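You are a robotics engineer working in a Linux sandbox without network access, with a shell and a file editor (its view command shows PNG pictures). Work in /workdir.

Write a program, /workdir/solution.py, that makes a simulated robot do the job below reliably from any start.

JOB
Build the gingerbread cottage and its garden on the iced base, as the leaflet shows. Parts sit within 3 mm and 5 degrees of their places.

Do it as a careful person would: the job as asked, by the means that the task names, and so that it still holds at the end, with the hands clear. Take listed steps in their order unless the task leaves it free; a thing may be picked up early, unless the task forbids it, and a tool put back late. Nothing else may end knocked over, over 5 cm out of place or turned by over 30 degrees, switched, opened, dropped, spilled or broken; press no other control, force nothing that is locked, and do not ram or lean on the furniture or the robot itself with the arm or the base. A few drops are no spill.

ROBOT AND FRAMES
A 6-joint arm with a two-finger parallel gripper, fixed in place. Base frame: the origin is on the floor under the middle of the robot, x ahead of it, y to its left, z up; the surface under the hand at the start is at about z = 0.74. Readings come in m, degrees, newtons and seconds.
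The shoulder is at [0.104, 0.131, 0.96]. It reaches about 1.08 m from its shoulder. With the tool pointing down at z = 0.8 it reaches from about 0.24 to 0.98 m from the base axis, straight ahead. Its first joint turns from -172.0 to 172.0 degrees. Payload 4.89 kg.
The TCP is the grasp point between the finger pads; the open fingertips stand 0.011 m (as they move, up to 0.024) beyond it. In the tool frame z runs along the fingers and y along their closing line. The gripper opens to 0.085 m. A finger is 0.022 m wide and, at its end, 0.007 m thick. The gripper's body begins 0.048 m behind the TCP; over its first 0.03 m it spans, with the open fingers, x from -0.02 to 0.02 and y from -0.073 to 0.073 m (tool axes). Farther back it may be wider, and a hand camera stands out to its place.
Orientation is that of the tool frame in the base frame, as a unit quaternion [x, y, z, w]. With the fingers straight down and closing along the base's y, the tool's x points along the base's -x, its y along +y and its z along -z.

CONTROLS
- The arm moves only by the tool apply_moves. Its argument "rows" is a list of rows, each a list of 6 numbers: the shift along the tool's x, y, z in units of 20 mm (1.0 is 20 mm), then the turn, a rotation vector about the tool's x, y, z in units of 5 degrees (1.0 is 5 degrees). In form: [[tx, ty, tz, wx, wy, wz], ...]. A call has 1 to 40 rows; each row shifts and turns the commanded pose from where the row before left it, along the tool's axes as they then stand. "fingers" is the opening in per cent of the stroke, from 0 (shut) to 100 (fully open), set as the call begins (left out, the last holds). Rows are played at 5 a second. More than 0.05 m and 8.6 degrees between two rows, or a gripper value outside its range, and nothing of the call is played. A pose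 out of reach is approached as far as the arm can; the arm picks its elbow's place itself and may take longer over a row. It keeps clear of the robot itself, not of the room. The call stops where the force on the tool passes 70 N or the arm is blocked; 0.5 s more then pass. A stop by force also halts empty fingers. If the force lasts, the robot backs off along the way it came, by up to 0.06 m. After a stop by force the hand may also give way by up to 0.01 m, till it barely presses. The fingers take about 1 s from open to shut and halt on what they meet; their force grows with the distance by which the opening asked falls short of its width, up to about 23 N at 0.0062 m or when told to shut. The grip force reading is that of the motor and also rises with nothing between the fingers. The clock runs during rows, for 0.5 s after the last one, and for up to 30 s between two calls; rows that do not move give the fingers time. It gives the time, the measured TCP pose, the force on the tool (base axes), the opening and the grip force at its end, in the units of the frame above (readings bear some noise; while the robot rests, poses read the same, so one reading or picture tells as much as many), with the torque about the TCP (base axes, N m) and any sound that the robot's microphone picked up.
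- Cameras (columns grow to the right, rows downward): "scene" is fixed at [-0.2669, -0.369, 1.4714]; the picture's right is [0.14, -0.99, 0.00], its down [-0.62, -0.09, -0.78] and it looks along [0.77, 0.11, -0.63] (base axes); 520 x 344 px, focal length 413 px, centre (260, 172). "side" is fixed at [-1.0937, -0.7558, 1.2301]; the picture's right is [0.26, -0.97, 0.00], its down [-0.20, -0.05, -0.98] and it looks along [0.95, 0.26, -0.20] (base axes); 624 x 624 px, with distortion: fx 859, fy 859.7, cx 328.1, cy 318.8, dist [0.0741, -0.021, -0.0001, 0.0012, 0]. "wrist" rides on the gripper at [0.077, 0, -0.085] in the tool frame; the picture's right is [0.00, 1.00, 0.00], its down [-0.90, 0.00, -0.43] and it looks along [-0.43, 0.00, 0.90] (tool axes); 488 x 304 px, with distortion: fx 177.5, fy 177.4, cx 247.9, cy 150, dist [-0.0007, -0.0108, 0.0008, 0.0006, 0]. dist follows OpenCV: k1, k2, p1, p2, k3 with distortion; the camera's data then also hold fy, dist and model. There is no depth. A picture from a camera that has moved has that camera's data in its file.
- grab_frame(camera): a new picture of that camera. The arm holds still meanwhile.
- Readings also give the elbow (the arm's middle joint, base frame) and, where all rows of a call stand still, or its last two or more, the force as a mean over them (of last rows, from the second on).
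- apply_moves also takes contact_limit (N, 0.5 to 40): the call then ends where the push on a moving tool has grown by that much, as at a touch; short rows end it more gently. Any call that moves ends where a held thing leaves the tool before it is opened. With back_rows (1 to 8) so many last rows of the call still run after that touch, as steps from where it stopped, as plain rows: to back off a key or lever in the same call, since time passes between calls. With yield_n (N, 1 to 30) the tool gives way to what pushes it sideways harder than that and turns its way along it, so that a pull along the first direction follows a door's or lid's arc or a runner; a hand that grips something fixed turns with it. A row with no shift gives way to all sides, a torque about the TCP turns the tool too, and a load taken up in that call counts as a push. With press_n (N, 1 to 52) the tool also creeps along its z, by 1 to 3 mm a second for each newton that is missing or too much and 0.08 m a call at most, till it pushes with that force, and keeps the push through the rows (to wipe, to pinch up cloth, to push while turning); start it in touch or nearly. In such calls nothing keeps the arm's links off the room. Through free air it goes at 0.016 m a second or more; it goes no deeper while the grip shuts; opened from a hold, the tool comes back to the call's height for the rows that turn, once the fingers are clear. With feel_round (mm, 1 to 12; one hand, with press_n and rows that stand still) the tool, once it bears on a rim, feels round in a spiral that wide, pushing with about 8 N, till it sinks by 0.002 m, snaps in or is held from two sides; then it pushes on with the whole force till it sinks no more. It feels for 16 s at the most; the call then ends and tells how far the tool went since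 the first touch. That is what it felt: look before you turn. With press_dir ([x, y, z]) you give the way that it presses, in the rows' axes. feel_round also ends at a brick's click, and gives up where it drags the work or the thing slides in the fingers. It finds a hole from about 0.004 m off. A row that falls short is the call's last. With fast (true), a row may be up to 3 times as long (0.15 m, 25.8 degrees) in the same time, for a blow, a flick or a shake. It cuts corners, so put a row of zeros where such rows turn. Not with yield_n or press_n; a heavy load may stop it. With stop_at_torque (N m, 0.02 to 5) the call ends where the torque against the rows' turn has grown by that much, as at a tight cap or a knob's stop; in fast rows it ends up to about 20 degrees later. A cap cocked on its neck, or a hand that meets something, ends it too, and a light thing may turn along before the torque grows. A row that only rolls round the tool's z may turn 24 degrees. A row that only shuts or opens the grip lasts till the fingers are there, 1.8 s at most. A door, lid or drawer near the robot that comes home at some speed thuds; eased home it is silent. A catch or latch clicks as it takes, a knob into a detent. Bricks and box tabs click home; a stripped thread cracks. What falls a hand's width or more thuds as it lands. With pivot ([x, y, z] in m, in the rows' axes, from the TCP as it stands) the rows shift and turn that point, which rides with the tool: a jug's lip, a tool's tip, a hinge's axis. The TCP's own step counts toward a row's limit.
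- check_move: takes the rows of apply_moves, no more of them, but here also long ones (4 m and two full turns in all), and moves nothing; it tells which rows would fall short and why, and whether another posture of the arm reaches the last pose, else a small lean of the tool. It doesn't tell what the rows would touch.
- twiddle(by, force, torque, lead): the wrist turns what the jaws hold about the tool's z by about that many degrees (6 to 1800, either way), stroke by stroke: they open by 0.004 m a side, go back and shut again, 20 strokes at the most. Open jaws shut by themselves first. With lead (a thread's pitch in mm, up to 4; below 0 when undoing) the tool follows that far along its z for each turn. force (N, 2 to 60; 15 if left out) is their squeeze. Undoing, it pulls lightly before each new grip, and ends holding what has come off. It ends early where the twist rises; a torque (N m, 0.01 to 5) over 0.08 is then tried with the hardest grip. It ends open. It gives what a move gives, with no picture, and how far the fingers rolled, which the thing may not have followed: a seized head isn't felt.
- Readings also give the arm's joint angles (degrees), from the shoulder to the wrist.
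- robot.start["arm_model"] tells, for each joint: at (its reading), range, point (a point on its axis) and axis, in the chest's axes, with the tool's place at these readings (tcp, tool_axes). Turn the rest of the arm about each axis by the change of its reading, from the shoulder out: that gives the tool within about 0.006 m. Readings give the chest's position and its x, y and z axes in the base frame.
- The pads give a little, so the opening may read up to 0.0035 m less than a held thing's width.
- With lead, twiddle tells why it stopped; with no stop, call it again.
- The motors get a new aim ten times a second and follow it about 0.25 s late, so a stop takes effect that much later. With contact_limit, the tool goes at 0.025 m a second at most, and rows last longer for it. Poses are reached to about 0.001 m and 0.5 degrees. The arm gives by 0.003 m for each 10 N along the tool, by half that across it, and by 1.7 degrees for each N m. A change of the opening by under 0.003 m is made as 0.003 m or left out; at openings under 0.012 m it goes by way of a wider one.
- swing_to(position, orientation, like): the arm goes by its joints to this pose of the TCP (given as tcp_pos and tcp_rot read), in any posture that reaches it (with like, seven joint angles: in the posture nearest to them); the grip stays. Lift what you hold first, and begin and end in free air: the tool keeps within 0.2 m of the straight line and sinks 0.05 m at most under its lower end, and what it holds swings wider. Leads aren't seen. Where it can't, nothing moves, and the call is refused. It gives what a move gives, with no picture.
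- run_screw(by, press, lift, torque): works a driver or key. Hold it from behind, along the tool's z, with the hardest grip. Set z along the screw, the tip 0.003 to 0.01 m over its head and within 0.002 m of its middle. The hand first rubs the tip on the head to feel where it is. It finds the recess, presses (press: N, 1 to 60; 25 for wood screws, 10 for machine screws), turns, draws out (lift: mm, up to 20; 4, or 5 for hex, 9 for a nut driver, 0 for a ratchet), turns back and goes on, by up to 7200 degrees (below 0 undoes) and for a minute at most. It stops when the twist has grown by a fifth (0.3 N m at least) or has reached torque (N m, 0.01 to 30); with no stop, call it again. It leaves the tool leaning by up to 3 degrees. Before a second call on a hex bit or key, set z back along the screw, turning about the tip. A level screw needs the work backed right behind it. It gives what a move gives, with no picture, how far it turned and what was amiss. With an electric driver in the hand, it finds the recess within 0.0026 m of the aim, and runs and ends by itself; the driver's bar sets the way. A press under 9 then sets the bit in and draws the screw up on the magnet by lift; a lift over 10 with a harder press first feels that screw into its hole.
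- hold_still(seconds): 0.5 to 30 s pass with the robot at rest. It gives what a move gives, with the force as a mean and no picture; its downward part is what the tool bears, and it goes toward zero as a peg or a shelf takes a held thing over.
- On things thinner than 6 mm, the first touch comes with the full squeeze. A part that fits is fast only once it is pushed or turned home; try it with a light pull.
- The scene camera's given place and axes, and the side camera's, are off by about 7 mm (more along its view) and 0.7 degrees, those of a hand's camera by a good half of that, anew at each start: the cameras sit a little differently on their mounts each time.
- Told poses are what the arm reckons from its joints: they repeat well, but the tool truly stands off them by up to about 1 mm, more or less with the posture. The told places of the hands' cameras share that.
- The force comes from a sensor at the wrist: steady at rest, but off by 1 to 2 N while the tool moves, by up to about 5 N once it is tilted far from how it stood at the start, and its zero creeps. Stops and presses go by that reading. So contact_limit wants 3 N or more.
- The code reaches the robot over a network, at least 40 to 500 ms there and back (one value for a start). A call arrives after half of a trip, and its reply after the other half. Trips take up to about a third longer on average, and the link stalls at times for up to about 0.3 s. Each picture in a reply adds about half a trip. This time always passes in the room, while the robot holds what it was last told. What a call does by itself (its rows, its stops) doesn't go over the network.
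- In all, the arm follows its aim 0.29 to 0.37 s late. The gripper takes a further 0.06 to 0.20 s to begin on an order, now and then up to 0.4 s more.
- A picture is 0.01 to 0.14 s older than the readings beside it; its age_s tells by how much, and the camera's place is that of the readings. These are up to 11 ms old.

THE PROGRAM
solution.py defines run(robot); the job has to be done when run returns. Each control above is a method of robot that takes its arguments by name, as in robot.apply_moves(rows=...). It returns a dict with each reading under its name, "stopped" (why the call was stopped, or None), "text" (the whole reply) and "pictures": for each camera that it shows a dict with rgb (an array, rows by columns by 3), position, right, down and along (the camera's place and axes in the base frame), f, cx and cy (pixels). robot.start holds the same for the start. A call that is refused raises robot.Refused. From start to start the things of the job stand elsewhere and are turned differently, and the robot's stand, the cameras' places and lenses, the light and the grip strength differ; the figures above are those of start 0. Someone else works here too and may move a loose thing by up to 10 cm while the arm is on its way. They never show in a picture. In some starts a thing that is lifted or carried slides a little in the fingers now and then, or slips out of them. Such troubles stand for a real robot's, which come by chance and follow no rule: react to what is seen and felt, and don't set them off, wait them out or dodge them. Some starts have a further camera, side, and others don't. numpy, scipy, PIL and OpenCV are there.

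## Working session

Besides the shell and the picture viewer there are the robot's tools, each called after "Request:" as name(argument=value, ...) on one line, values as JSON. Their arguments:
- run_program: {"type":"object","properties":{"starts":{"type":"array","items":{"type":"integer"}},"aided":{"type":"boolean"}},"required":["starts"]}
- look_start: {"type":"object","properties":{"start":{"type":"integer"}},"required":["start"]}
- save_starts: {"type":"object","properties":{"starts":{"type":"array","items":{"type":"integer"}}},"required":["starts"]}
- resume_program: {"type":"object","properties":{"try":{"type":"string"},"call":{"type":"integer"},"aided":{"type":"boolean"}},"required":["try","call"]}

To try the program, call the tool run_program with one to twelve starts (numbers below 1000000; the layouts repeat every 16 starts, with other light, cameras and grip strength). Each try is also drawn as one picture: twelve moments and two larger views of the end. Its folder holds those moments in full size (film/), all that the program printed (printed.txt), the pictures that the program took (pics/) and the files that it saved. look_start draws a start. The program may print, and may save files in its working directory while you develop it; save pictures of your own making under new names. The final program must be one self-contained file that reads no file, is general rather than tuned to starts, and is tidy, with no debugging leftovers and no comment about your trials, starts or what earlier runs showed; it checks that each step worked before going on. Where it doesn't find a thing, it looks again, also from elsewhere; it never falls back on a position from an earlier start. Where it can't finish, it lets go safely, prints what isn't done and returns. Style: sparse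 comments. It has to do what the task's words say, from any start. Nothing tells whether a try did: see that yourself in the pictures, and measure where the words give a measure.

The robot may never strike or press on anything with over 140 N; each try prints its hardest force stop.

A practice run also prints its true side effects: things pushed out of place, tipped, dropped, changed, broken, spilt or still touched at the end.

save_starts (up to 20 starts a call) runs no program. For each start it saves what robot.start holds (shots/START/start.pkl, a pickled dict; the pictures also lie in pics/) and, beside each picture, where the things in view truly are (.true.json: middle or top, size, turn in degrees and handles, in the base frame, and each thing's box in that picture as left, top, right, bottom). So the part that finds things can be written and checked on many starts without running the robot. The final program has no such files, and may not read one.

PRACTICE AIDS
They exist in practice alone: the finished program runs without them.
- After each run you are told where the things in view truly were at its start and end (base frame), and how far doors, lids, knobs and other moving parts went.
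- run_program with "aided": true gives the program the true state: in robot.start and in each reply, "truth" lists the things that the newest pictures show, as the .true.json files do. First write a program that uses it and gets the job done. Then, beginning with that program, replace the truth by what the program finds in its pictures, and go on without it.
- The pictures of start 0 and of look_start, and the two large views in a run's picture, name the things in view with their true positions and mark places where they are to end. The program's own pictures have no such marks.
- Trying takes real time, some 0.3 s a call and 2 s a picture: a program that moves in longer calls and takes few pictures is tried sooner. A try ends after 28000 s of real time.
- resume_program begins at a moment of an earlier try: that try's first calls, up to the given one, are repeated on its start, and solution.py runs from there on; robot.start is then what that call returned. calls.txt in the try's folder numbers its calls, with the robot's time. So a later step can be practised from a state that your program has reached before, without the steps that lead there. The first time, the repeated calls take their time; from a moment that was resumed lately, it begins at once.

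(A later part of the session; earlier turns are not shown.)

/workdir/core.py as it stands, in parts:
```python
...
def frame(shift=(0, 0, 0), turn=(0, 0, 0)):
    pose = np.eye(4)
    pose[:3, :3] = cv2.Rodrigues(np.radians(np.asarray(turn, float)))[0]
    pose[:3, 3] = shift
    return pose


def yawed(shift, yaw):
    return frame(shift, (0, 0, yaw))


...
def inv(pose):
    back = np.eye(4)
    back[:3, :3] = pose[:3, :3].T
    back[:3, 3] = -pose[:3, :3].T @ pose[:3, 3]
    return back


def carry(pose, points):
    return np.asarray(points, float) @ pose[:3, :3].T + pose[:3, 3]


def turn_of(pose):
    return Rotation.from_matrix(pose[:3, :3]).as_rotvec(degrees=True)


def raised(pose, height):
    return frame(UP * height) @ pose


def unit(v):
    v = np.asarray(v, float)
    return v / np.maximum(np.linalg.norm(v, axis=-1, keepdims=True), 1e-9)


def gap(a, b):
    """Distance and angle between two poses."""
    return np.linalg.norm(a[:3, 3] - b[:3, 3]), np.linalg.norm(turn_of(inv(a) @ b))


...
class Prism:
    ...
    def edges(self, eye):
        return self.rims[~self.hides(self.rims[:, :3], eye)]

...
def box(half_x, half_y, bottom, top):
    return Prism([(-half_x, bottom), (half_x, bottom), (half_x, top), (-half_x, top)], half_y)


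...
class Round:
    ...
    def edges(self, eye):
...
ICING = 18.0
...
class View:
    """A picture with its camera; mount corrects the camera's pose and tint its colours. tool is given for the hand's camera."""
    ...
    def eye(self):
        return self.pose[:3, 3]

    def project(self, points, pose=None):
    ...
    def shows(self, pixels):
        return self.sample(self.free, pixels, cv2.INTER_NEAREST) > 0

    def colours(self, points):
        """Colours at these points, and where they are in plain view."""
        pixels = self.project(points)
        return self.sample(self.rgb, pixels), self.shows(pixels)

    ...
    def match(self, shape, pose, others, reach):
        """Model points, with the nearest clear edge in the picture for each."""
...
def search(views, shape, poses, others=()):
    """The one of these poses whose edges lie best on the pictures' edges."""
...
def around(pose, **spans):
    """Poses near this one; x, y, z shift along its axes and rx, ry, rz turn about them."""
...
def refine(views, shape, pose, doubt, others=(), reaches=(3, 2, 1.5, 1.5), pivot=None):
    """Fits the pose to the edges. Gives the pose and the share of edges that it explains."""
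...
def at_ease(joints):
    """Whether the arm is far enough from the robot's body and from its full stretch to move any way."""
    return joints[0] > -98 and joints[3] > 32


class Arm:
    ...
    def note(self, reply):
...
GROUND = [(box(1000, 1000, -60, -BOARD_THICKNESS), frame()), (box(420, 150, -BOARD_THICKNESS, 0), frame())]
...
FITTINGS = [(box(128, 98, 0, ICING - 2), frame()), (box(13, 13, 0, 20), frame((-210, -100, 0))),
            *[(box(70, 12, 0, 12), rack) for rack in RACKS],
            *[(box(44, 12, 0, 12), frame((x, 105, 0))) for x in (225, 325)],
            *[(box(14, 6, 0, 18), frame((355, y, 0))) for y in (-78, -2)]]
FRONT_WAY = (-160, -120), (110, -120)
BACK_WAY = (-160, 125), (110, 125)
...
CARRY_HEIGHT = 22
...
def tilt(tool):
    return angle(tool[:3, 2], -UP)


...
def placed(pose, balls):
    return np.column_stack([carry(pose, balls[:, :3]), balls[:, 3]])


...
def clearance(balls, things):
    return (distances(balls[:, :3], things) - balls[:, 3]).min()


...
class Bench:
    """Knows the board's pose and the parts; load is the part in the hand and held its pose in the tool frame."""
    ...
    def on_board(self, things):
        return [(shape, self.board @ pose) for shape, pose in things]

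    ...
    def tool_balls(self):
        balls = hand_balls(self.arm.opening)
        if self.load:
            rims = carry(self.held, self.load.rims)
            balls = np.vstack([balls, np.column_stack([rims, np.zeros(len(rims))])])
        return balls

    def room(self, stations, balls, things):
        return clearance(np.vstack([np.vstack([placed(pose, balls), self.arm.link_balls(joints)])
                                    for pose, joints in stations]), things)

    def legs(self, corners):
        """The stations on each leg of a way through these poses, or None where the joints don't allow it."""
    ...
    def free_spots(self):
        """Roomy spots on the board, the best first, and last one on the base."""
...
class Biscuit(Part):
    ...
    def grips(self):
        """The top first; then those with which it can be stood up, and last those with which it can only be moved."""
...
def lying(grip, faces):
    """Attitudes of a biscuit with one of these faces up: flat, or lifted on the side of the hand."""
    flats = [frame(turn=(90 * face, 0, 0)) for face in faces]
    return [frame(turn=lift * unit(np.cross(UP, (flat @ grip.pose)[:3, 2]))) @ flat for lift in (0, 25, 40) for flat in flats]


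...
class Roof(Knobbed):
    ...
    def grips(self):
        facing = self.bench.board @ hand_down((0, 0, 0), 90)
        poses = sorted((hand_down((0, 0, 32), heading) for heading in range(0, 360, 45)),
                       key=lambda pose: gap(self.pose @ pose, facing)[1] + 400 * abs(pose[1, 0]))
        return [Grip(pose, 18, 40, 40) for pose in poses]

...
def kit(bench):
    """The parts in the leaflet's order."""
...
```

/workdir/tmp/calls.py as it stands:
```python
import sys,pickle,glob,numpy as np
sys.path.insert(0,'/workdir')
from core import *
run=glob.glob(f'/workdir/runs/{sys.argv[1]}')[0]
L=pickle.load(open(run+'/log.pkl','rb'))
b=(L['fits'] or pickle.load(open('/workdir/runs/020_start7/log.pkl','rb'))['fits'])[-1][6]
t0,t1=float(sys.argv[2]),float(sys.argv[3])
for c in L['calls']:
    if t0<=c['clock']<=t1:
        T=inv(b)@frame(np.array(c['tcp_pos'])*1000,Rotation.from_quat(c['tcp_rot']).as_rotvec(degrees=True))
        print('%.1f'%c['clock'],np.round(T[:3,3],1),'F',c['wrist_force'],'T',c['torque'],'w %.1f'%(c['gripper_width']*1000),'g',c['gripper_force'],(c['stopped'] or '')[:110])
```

View /workdir/runs/047_start52/film.png

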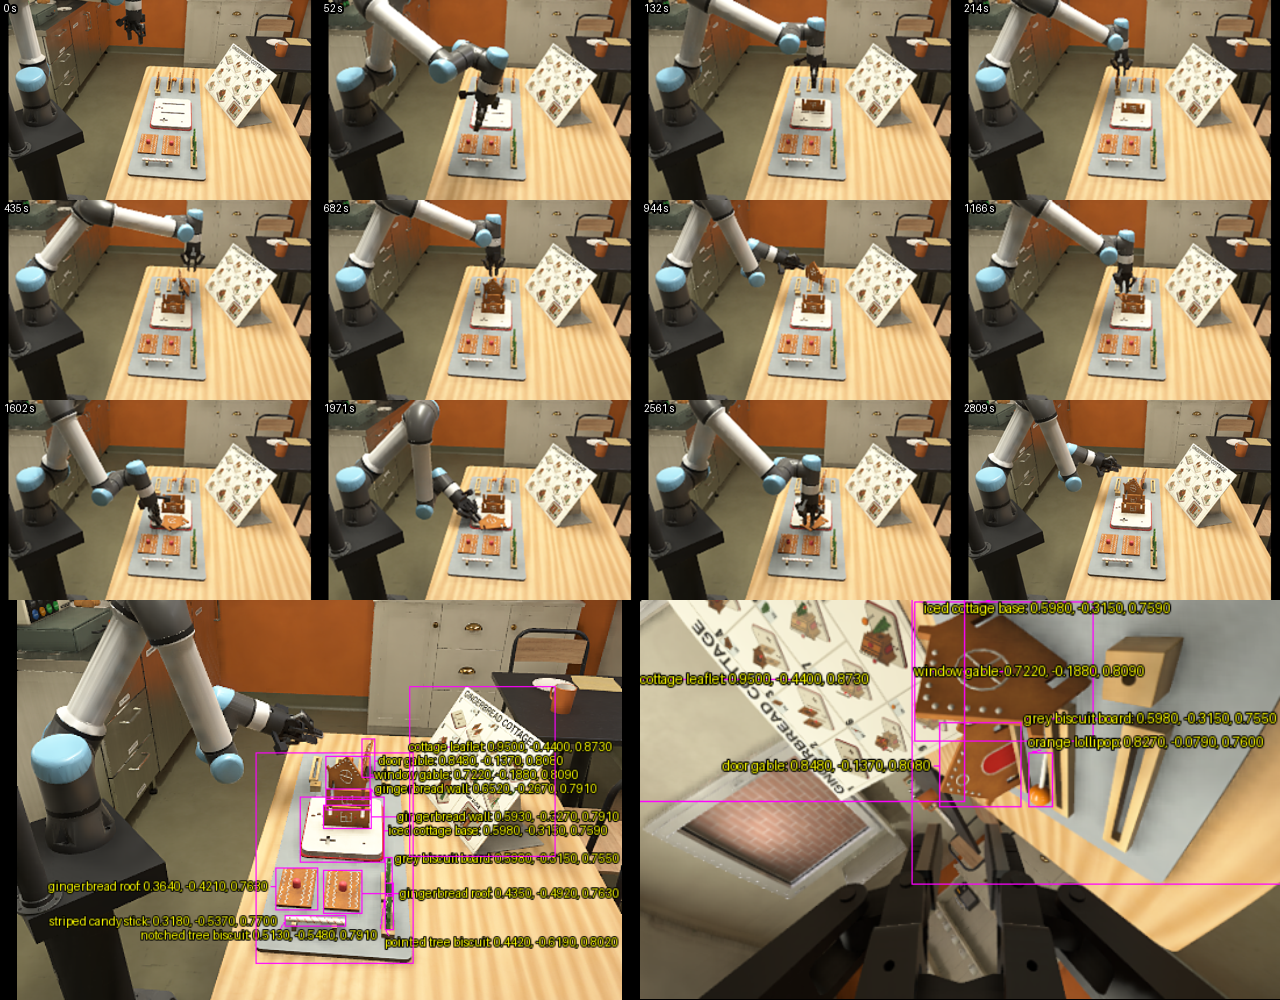

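```bash
cd /workdir && cat > tmp/state.py <<'E'
import sys,pickle,re,numpy as np,cv2
sys.path.insert(0,'/workdir')
from core import *
import core
class Fake:
    def __init__(s,start): s.start=start
def restore(run,start,t,done):
    L=pickle.load(open('/workdir/runs/%s_start%d/log.pkl'%(run,start),'rb'))
    st=pickle.load(open('/workdir/shots/%d/start.pkl'%(start%16),'rb'))
    b=Bench(Fake(st))
    b.mount,b.board,b.tint=L['views'][-1][1],L['fits'][-1][6],L['views'][-1][4]
    b.parts=kit(b)
    c=[c for c in L['calls'] if c['clock']<=t][-1]
    b.arm.note(c); b.arm.aim=b.arm.tool
    for p in b.parts[:done]: p.pose,p.done=b.board@p.place,True
    return b,L
def fitpose(L,k): return L['fits'][k][3]
E
grep -n "fit#" runs/047_start54/printed.txt | grep "ROOF\|LOLLI" | head -8 | cut -c1-150; grep -n "fit#" runs/047_start54/printed.txt | tail -3 | cut -c1-150
cat > tmp/d54.py <<'E'
from state import *
b,L=restore('047',54,672,2)
fs=[f for f in L['fits'] if f[4]>0.5]
roofs=[f[3] for f in fs if f[1]=='ROOF']
b.parts[4].pose=roofs[0]; b.parts[5].pose=[r for r in roofs if gap(r,roofs[0])[0]>30][0]
b.parts[9].pose=[f[3] for f in fs if f[1]=='LOLLIPOP'][0]
g=b.parts[2]; b.load=g; b.held=[h for h in L['held'] if h][-1][1]
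print('tool',np.round((inv(b.board)@b.arm.tool)[:3,3]),b.arm.joints,'tilt',tilt(b.arm.tool))
things,balls=b.things(),b.tool_balls()
print([round(clearance(placed(b.arm.tool,balls),[t])) for t in things])
print(np.array(b.free_spots()))
for h in range(0,260,20):
    up=raised(b.arm.tool,h); l=b.legs([up]); print(h,l is not None and (round(b.room(l[0][-1:],balls,things)),np.round(l[0][-1][1])))
E
PYTHONPATH=tmp:$PYTHONPATH python3 tmp/d54.py
```

```text
10:  fit#7 ROOF v[12, 13] 0.90 by [0.4, 0.2, 0.1] [-0.1, -0.0, -0.5] at [237.2, -112.4, 0.1] [-0.1, -0.1, 61.5]
14:  fit#8 ROOF v[16, 17] 0.86 by [0.4, -0.5, 0.3] [0.1, 0.0, -0.6] at [413.1, -65.3, 0.3] [0.1, 0.0, 1.4]
19:  fit#10 LOLLIPOP v[38, 39] 0.88 by [-0.1, -0.0, 0.0] [-1.7, 2.5, 0.0] at [-77.0, 115.8, 15.6] [36.6, 68.1, -49.0]
170:  fit#75 GABLE v[105] 0.75 by [0.0, -0.2, -0.2] [-0.1, -0.1, -0.0] at [-28.0, 122.4, 106.5] [-7.3, 118.6, 121.3]
171:  fit#76 GABLE v[105] 0.62 by [-0.2, -0.8, 0.4] [0.8, 0.1, -0.8] at [-26.8, 121.9, 106.0] [-8.1, 119.2, 119.9]
172:  fit#77 GABLE v[105] 0.28 by [0.9, -1.0, 0.4] [-0.5, -0.2, -0.3] at [-27.1, 121.0, 105.8] [-7.5, 118.0, 121.6]
tool [ 44. 187. 165.] [-53.5  49.2   0.   51.4  93.9  91.   43.5] tilt 6.66650685803584
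[127, 118, 40, 105, 259, 279, 230, 194, 180, 188, 264, 382, 350, 82, 76, 173, 272, 381, 313, 164, 242, 88]
[[ 240.   15.    0.]
 [ 195.   15.    0.]
 [ 270.  -15.    0.]
 [ 285.   30.    0.]
 [-180.   75.    0.]
 [-180.  120.    0.]
 [-180.   15.    0.]
 [-180.  -30.    0.]
 [ 300.  -45.    0.]
 [ 165.   60.    0.]
 [  85.    0.   18.]]
0 (40, array([-54.,  49.,   0.,  51.,  94.,  91.,  44.]))
20 (49, array([-54.,  49.,   0.,  49.,  91.,  91.,  44.]))
40 (57, array([-54.,  48.,   0.,  47.,  89.,  91.,  44.]))
60 (66, array([-54.,  48.,   0.,  45.,  86.,  91.,  44.]))
80 (74, array([-54.,  48.,   0.,  42.,  83.,  91.,  44.]))
100 (83, array([-54.,  48.,   0.,  39.,  80.,  91.,  44.]))
120 (91, array([-54.,  48.,   0.,  35.,  77.,  91.,  44.]))
140 (99, array([-54.,  49.,   0.,  31.,  74.,  91.,  44.]))
160 (101, array([-54.,  50.,   0.,  26.,  70.,  91.,  44.]))
180 (107, array([-54.,  52.,   0.,  20.,  65.,  91.,  44.]))
200 False
220 False
240 False
```

```bash
cd /workdir && cat > tmp/d59.py <<'E'
from state import *
b,L=restore('047',59,1235,9)
ims=[]
for n in (164,165,166,172):
    v=View(*L['views'][n]); im=cv2.resize(np.clip(v.rgb,0,255).astype(np.uint8),None,fx=1.4,fy=1.4)
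    for sh,p in b.on_board(FITTINGS[1:6]):
        for q in v.project(carry(p,sh.rims[:,:3])): cv2.circle(im,tuple(np.round((q+.5)*1.4).astype(int)),0,(0,255,0),-1)
    ims.append(im)
cv2.imwrite('tmp/a.png',np.vstack([np.hstack(ims[:2]),np.hstack(ims[2:])])[...,::-1])
E
PYTHONPATH=tmp:$PYTHONPATH python3 tmp/d59.py; python3 tmp/calls.py 047_start59 1227 1242; grep -E "grip Grip w 28|feel left .* stop" runs/047_start59/printed.txt | tail -44 | cut -c1-110 | paste - - | head -24
```

```text
1230.6 [-165.1  -18.7   82.1] F [-1.2, 0.0, 0.0] T [0.02, -0.12, 0.01] w 42.8 g 0.0 
1234.5 [-224.8  -69.6   61.9] F [-1.6, -1.3, 1.4] T [0.28, -0.23, 0.13] w 42.8 g 0.0 
1236.0 [-221.5  -68.9   57. ] F [-1.2, -1.4, 1.3] T [0.29, -0.15, 0.11] w 42.8 g 0.1 
1237.9 [-210.3  -66.3   40.7] F [-0.8, -0.7, 1.9] T [0.2, -0.12, 0.11] w 42.8 g 0.2 stopped in row 6: the force on the tool changed by as much as was asked; the commanded pose now lies on the ro
1240.1 [-227.2  -70.7   65. ] F [-2.4, -1.6, 1.0] T [0.3, -0.27, 0.19] w 42.8 g 0.1 
  grip Grip w 28.5 [-14.0, 0.5, 7.4] [-24.7, 122.8, -19.8] tilt 24	  feel left 13.70 [  0.1   0.3 -13.7] stop [-0.8 -1.2  2.3] w 42.8 g 0.3
  grip Grip w 28.5 [-15.5, 2.8, 1.9] [-1.8, 104.6, -18.5] tilt 12	  feel left 17.53 [  0.2  -0.3 -17.5] stop [-0.9 -1.2  2.2] w 42.8 g 0.1
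  grip Grip w 28.5 [-15.8, -0.8, 0.9] [-23.1, 97.7, -20.0] tilt 0	  feel left 11.23 [ -0.2  -0.1 -11.2] stop [-1.6 -1.   1.3] w 42.8 g 0.6
  grip Grip w 28.5 [-15.3, 0.4, 4.0] [-9.3, 111.7, -10.1] tilt 12	  feel left 13.80 [  0.1   0.3 -13.8] stop [-0.9 -1.6  1.8] w 42.8 g 0.0
  grip Grip w 28.5 [-15.6, 2.9, 0.4] [-1.2, 99.1, -19.1] tilt 12	  feel left 16.88 [ -0.3   0.  -16.9] stop [-1.2 -1.1  2.1] w 42.8 g 0.5
  grip Grip w 28.5 [-15.2, 1.0, 4.5] [122.8, 28.9, 102.7] tilt 0	  feel left 12.07 [ -0.1   0.5 -12.1] stop [-1.5 -0.6  1.5] w 42.8 g 0.3
  grip Grip w 28.5 [-15.1, -3.3, 3.6] [-31.1, 105.6, -9.5] tilt 12	  feel left 8.04 [ 0.5 -1.1 -8. ] stop [-1.2 -0.7  1.9] w 42.8 g 0.5
  grip Grip w 28.5 [-14.4, -1.4, 6.5] [132.3, 40.1, 100.1] tilt 12	  feel left 7.20 [-0.5  0.7 -7.2] stop [-1.1 -1.   2. ] w 42.8 g 0.3
  grip Grip w 28.5 [-15.2, -1.8, 4.2] [-28.4, 108.9, -14.3] tilt 12	  feel left 9.44 [-0.3  0.  -9.4] stop [-0.5 -1.1  2.3] w 42.8 g 0.0
  feel left 2.08 [-0.  -0.5 -2.1] stop [-1.1 -1.4  0.8] w 11.5 g 11.9	  grip Grip w 28.5 [-15.3, -2.9, 2.9] [-17.9, 106.2, -0.3] tilt 12
  feel left 8.57 [-0.1 -0.5 -8.6] stop [-0.6 -0.5  1.9] w 42.8 g 0.3	  grip Grip w 28.5 [-14.1, 0.0, 7.3] [134.0, 35.5, 93.5] tilt 12
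  feel left 10.46 [  0.3  -0.1 -10.5] stop [-0.8 -0.9  1.7] w 42.8 g 0.2	  feel left 4.19 [-0.4  0.3 -4.2] stop [-1.4 -1.4  1.7] w 11.9 g 15.2
  feel left 3.37 [ 0.5 -0.1 -3.4] stop [-1.2 -1.1  3.1] w 38.9 g 0.1	  feel left 4.17 [ 0.1  0.3 -4.2] stop [-2.1 -0.9  0.8] w 18.0 g 14.0
  grip Grip w 28.5 [-15.3, -4.2, 1.2] [-32.8, 95.4, -10.0] tilt 12	  feel left 8.03 [-0.3 -0.2 -8. ] stop [-1.4 -0.4  1.7] w 43.2 g 0.1
  grip Grip w 28.5 [-14.9, -2.2, 5.0] [127.0, 41.8, 107.7] tilt 12	  feel left 6.86 [-0.3  0.3 -6.9] stop [-1.1 -0.7  2.2] w 43.2 g 0.3
  grip Grip w 28.5 [-15.3, -2.1, 3.6] [121.4, 39.7, 113.3] tilt 12	  feel left 8.94 [ 0.3 -0.4 -8.9] stop [-0.9 -0.7  1.5] w 42.8 g 0.0
  grip Grip w 28.5 [-15.4, -0.1, 3.9] [-24.1, 109.2, -20.7] tilt 12	  feel left 12.24 [  0.    0.1 -12.2] stop [-1.4 -0.9  1.2] w 43.2 g 0.2
  grip Grip w 28.5 [-13.9, 1.6, 7.6] [133.7, 29.0, 88.9] tilt 12	  feel left 13.09 [ -0.3   0.7 -13.1] stop [-0.4 -1.2  1.5] w 42.8 g 0.0
  grip Grip w 28.5 [-15.7, -1.2, 2.0] [114.1, 35.1, 116.4] tilt 12	  feel left 12.56 [ -0.1   0.5 -12.6] stop [-0.7 -1.5  0.8] w 42.8 g 0.1
  grip Grip w 28.5 [-15.8, 0.3, 1.2] [110.1, 28.6, 115.6] tilt 12	  feel left 14.50 [ -0.5   0.7 -14.5] stop [-2.  -0.8  1.6] w 43.2 g 0.8
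  grip Grip w 28.5 [-15.7, 2.0, 1.4] [109.9, 22.4, 111.0] tilt 12	  feel left 16.67 [ -0.2  -0.1 -16.7] stop [-1.  -0.9  1.3] w 42.8 g 0.1
  grip Grip w 28.5 [-14.1, 3.2, 6.6] [128.5, 23.0, 89.2] tilt 12	  feel left 15.84 [ -0.3   0.6 -15.8] stop [-0.6 -1.7  1.6] w 42.8 g 0.1
```

View /workdir/tmp/a.png

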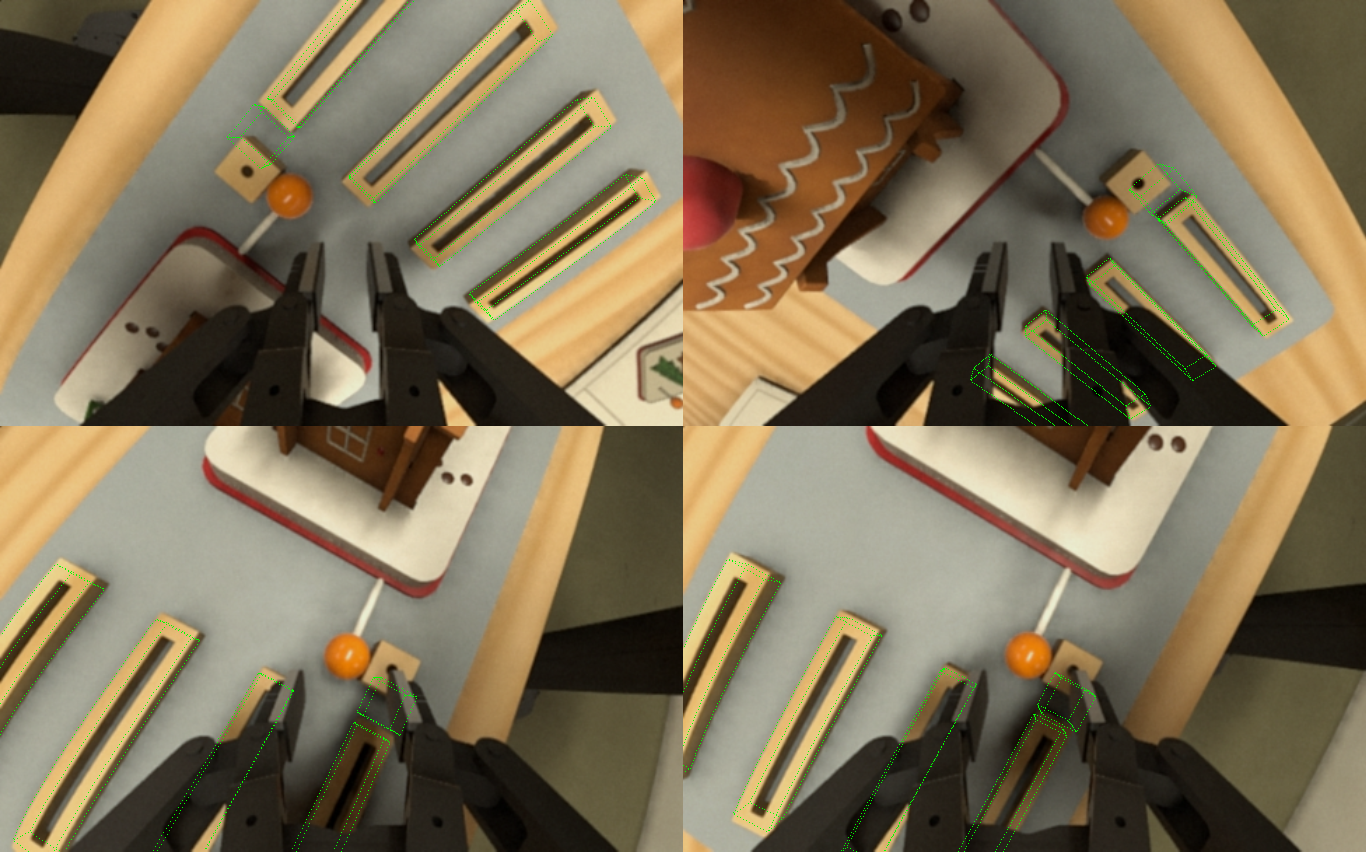

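```bash
cd /workdir && cat > tmp/block.py <<'E'
from state import *
import glob
tiles=[]
BL=box(13,13,0,20)
for d in sorted(glob.glob('runs/04[56]_*'))[:16]:
    L=pickle.load(open(d+'/log.pkl','rb')); board=L['fits'][-1][6]
    vs=[View(*v) for v in L['views'][4:30]]
    P=carry(board,(-195,-95,20))
    vs=[v for v in vs if v.shows(v.project(carry(board,[(-230,-130,20),(-160,-60,20),(-230,-60,20),(-160,-130,20)]))).all()]
    vs.sort(key=lambda v:-unit(v.eye-P)[2]/np.linalg.norm(v.eye-P))
    xs,ys=np.meshgrid(np.arange(-250,-130,.4),np.arange(-40,-160,-.4))
    c,_=vs[0].colours(carry(board,np.dstack([xs,ys,0*xs+20]))); t=np.ascontiguousarray(np.clip(c,0,255).astype(np.uint8))
    p=search(vs[:4],BL,around(board@frame((-190,-90,0)),x=(12,1),y=(12,1)))
    p,s=refine(vs[:4],BL,p,(3,3,3,0,0,3)); q=inv(board)@p
    print(d[-7:],len(vs),np.round(q[:3,3],1),np.round(turn_of(q)[2],1),round(s,2))
    cv2.rectangle(t,(int((-203+250)/.4),int((-40+77)/.4)),(int((-177+250)/.4),int((-40+103)/.4)),(0,255,0),1)
    cv2.putText(t,d[-7:],(2,12),0,.45,(255,255,0),1); tiles.append(t)
cv2.imwrite('tmp/a.png',np.vstack([np.hstack(tiles[i:i+4]) for i in range(0,16,4)])[...,::-1])
E
PYTHONPATH=tmp:$PYTHONPATH python3 tmp/block.py
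```

```text
start30 5 [-190.9  -92.5   -0.5] -0.2 0.52
start31 4 [-190.5  -93.    -1.6] 0.3 0.47
start32 4 [-188.5  -91.2    0.5] -0.3 0.47
start33 9 [-189.9  -92.4    4.7] 0.5 0.66
start34 6 [-1.884e+02 -9.110e+01  1.000e-01] -0.0 0.56
start35 6 [-191.6  -92.2   -0.7] 0.1 0.49
start36 7 [-191.6  -90.7   -0.5] -0.2 0.59
start37 6 [-192.   -90.7   -0.2] 0.3 0.61
start38 12 [-191.1  -91.8   -0.6] 0.4 0.67
start39 6 [-190.5  -92.     4.5] 0.3 0.52
start40 4 [-191.2  -91.    -3. ] -0.9 0.49
start41 6 [-191.6  -91.7    0.3] 0.1 0.53
start42 5 [-191.2  -92.7   -1.3] -0.6 0.47
start43 5 [-190.9  -91.2   -2.7] -0.1 0.5
start44 9 [-1.917e+02 -9.130e+01  1.000e-01] 0.5 0.65
start45 4 [-191.4  -91.1   -2.9] 0.3 0.44
```

View /workdir/tmp/a.png

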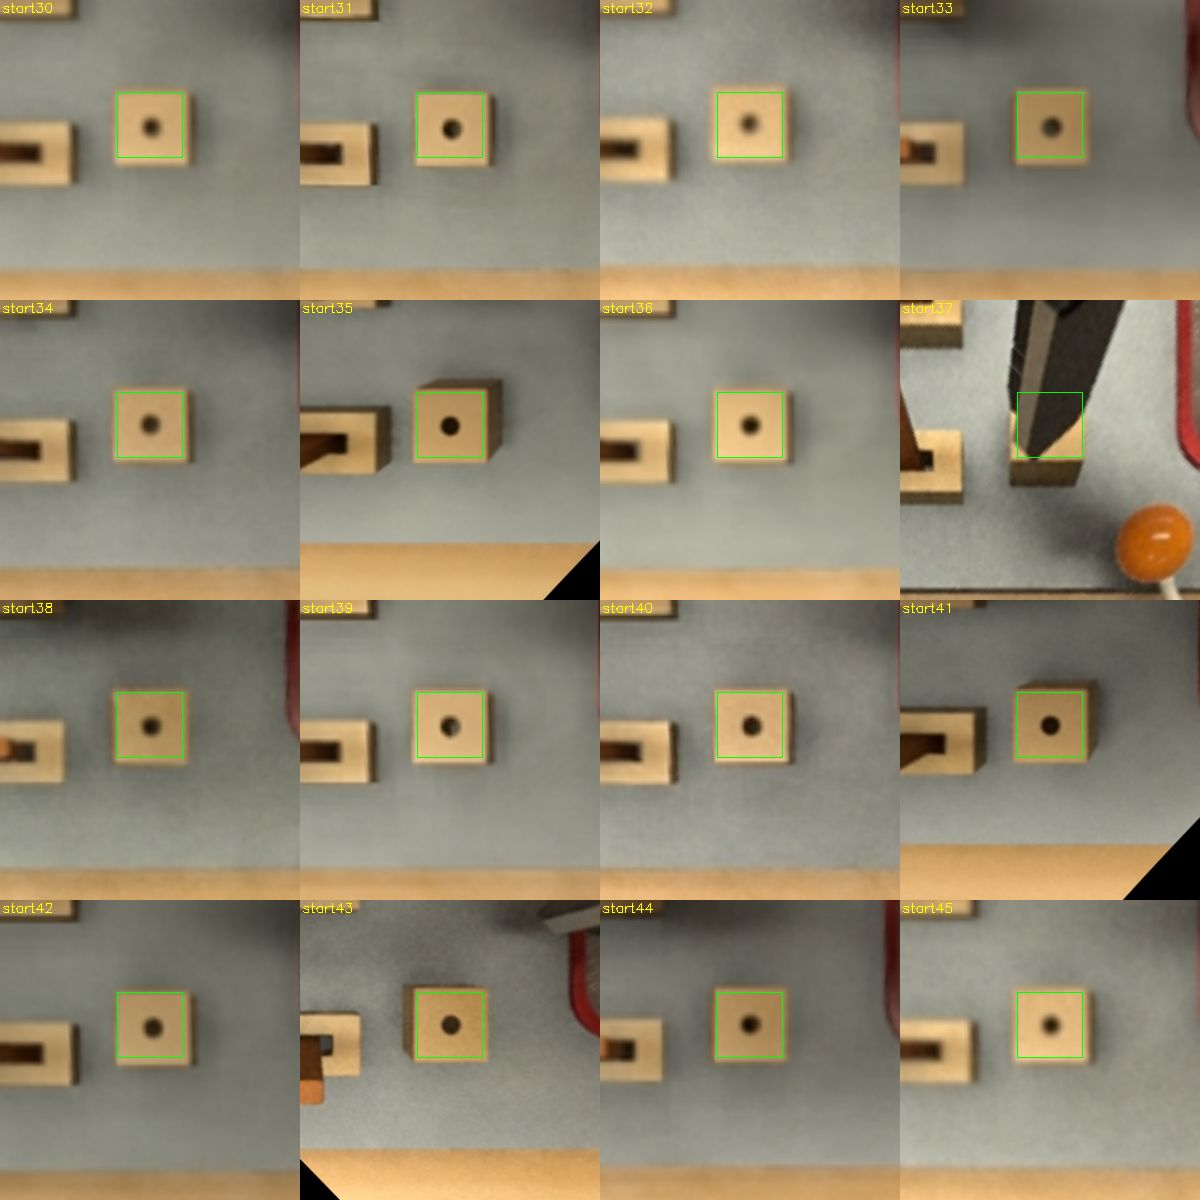

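```bash
cd /workdir && cat > tmp/block2.py <<'E'
from state import *
import glob
sets=[]
for d in ('045_start33','045_start38','046_start44','047_start59'):
    L=pickle.load(open('runs/'+d+'/log.pkl','rb')); board=L['fits'][-1][6]
    sets.append((board,[View(*v) for v in L['views'][10:] if v[2] is not None]))
def near(board,vs,P,k=8):
    P=carry(board,P); vs=[v for v in vs if v.shows(v.project(P+np.array([(20,0,0),(-20,0,0),(0,20,0),(0,-20,0)]))).all()]
    return sorted(vs,key=lambda v:np.linalg.norm(v.eye-P))[:k]
for h in (12,14,15):
  for top in (18,20,22,24,26):
    r=[]
    for board,vs in sets:
        p,s=refine(near(board,vs,(-190,-90,20)),box(h,h,0,top),board@frame((-190,-90,0)),(2,2,0,0,0,0)); r.append([s,*(inv(board)@p)[:2,3]])
    print(h,top,np.round(np.mean(r,0),2))
board,vs=sets[0]; ims=[]
for P in ((355,-40,10),(225,105,10),(325,105,10),(-300,-60,10)):
    v=near(board,vs[-45:] if P[0]>0 else vs,P,1)[0]; im=cv2.resize(np.clip(v.rgb,0,255).astype(np.uint8),None,fx=1.4,fy=1.4)
    for sh,p in [(s,board@p) for s,p in [(box(14,14,0,22),frame((-190,-90,0)))]+FITTINGS[2:]+FITTINGS[:1]+GROUND[1:]]:
        for q in v.project(carry(p,sh.edges(carry(inv(p),v.eye))[:,:3])): cv2.circle(im,tuple(np.round((q+.5)*1.4).astype(int)),0,(0,255,0),-1)
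    ims.append(im)
cv2.imwrite('tmp/a.png',np.vstack([np.hstack(ims[:2]),np.hstack(ims[2:])])[...,::-1])
E
PYTHONPATH=tmp:$PYTHONPATH python3 tmp/block2.py
```

```text
12 18 [   0.36 -190.28  -89.22]
12 20 [   0.37 -190.55  -89.28]
12 22 [   0.4  -191.08  -89.29]
12 24 [   0.37 -190.71  -89.41]
12 26 [   0.32 -189.76  -89.5 ]
14 18 [   0.56 -190.02  -90.52]
14 20 [   0.63 -189.86  -90.51]
14 22 [   0.67 -189.91  -90.64]
14 24 [   0.59 -190.34  -90.54]
14 26 [   0.52 -190.25  -90.46]
15 18 [   0.76 -189.39  -90.39]
15 20 [   0.82 -189.95  -90.41]
15 22 [   0.66 -189.5   -90.36]
15 24 [   0.55 -189.71  -90.37]
15 26 [   0.5  -189.93  -90.36]
```

View /workdir/tmp/a.png

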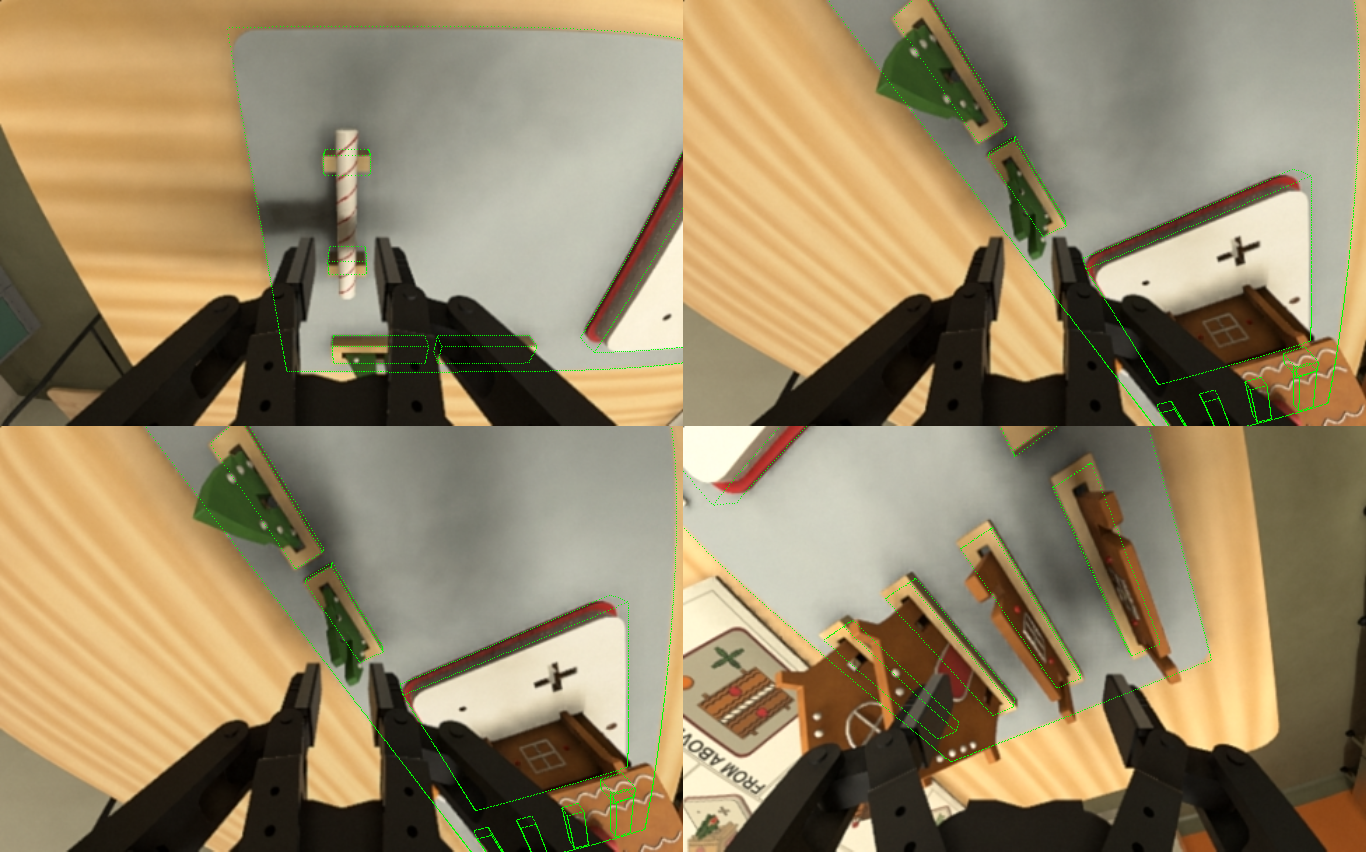

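```bash
cd /workdir && cat > tmp/block3.py <<'E'
from state import *
sets=[]
for d,r in (('047_start59',range(164,200)),('047_start58',range(136,138)),('046_start48',range(60,87))):
    L=pickle.load(open('runs/'+d+'/log.pkl','rb')); board=L['fits'][-1][6]
    sets.append((board,[View(*L['views'][n]) for n in r]))
def near(board,vs,P,k=6):
    P=carry(board,P); vs=[v for v in vs if v.shows(v.project(P+np.array([(40,40,0),(-40,-40,0)]))).all()]
    return sorted(vs,key=lambda v:np.linalg.norm(v.eye-P))[:k]
for y in (-100,-30,40,110):
    best=[]
    for hx in (70,72,74,76,78):
      for hy in (11,12,13):
        for top in (10,12,14,16):
            sc=0
            for board,vs in sets:
                vv=near(board,vs,(-300,y,10))
                for v in vv:
                    m=v.match(box(hx,hy,0,top),board@frame((-300,y,0)),(),0.75); sc+=m[3].sum()
            best.append((round(sc),hx,hy,top))
    print(y,sorted(best)[::-1][:4])
E
PYTHONPATH=tmp:$PYTHONPATH timeout 500 python3 tmp/block3.py
```

```text
-100 [(1457, 76, 13, 12), (1449, 74, 13, 12), (1382, 76, 13, 14), (1348, 78, 13, 12)]
-30 [(1381, 76, 13, 10), (1339, 74, 13, 10), (1317, 78, 13, 10), (1302, 72, 13, 10)]
40 [(592, 76, 13, 10), (575, 74, 13, 12), (562, 76, 13, 12), (545, 78, 13, 10)]
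110 [(2235, 74, 13, 12), (2081, 76, 13, 12), (2039, 78, 13, 12), (1983, 72, 13, 12)]
```

```bash
cd /workdir && cat >> tmp/d54.py <<'E'
print('----')
b.grip=[gr for gr in (setattr(g,'pose',b.arm.tool@b.held) or g.grips()) if isinstance(gr,Pinch)][0]
b.grip.pose=inv(b.held)
spots=b.free_spots()
for attitude in [np.eye(4), *lying(b.grip,(1,-1))]:
    points = carry(attitude, g.rims)
    centred = frame(-np.r_[(points.min(0) + points.max(0))[:2] / 2, points[:, 2].min()]) @ attitude
    t=tilt(attitude@inv(b.held))
    if t>68: print('tilt',t); continue
    print('tilt',t,[round(max(clearance(placed(raised(b.board@yawed(s,y)@centred@inv(b.held),10),balls),things) for y in range(0,360,15)),1) for s in spots])
E
PYTHONPATH=tmp:$PYTHONPATH python3 tmp/d54.py | sed -n '/----/,$p'
cat > tmp/d58.py <<'E'
from state import *
b,L=restore('047',58,1110.5,9)
g=b.parts[9]; g.pose=L['fits'][137][3]; b.load=g
b.held=frame((-2,-0.1,15.5),(7.8,-137.1,20.9))
print('tool',np.round((inv(b.board)@b.arm.tool)[:3,3]),b.arm.joints,'tilt',tilt(b.arm.tool))
things,balls=b.things(),b.tool_balls(); arm=b.arm
pose = inv(b.board) @ arm.aim @ b.held; here=pose[:2,3]; spot=(185,20)
rise = max(ICING + CARRY_HEIGHT - carry(pose, g.rims)[:, 2].min(), 0)
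hand = frame((*-here, rise)) @ pose @ inv(b.held)
for side in (BACK_WAY,FRONT_WAY):
  for yaw in (0, 45, -45, 90, -90, 135, -135, 180):
    way=[here,*side,spot]
    corners = [b.board @ yawed((*point, 0), yaw * (k > 0)) @ hand for k, point in enumerate(way)]
    legs=b.legs(corners)
    print(side[0],yaw,[round(clearance(placed(c, balls), things)) for c in corners], legs and [round(b.room(l,balls,things)) for l in legs], legs and at_ease(legs[-1][-1][1]))
E
PYTHONPATH=tmp:$PYTHONPATH python3 tmp/d58.py
```

```text
----
tilt 81.83745489682568
tilt 12.966362737968497 [np.float64(5.3), np.float64(4.0), np.float64(5.3), np.float64(1.6), np.float64(0.0), np.float64(0.0), np.float64(0.0), np.float64(0.0), np.float64(-0.9), np.float64(0.0), np.float64(7.5)]
tilt 167.0336372620315
tilt 12.033637262031492 [np.float64(10.0), np.float64(10.0), np.float64(10.0), np.float64(10.0), np.float64(10.0), np.float64(20.0), np.float64(10.0), np.float64(10.0), np.float64(10.0), np.float64(3.2), np.float64(19.9)]
tilt 142.0336372620315
tilt 27.033637262031487 [np.float64(10.0), np.float64(10.0), np.float64(10.0), np.float64(10.0), np.float64(10.0), np.float64(20.0), np.float64(10.0), np.float64(10.0), np.float64(10.0), np.float64(10.0), np.float64(19.1)]
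tilt 127.03363726203149
tool [-376. -184.   47.] [   3.1   46.7    0.   103.6  177.3  131.5 -127.5] tilt 48.25501285695662
(-160, 125) 0 [41, 21, 13, 16] None None
(-160, 125) 45 [41, 4, 31, 40] None None
(-160, 125) -45 [41, 35, -6, -4] [32, 28, -39, -35] True
(-160, 125) 90 [41, -13, 27, 36] None None
(-160, 125) -90 [41, 36, 19, 18] None None
(-160, 125) 135 [41, 35, 28, 36] None None
(-160, 125) -135 [41, -6, -6, 40] None None
(-160, 125) 180 [41, -25, -25, 40] None None
(-160, -120) 0 [41, 28, 30, 16] None None
(-160, -120) 45 [41, 32, 13, 40] [32, 13, 0, 5] True
(-160, -120) -45 [41, 35, 27, -4] [32, 22, 27, -14] True
(-160, -120) 90 [41, 20, 25, 36] [32, 0, 16, 0] True
(-160, -120) -90 [41, 37, -11, 18] [32, 22, -11, -25] True
(-160, -120) 135 [41, -13, 24, 36] [32, -13, -30, 0] True
(-160, -120) -135 [41, 32, -20, 40] [32, 23, -43, -26] True
(-160, -120) 180 [41, 11, -6, 40] [32, 11, -42, -7] False
```

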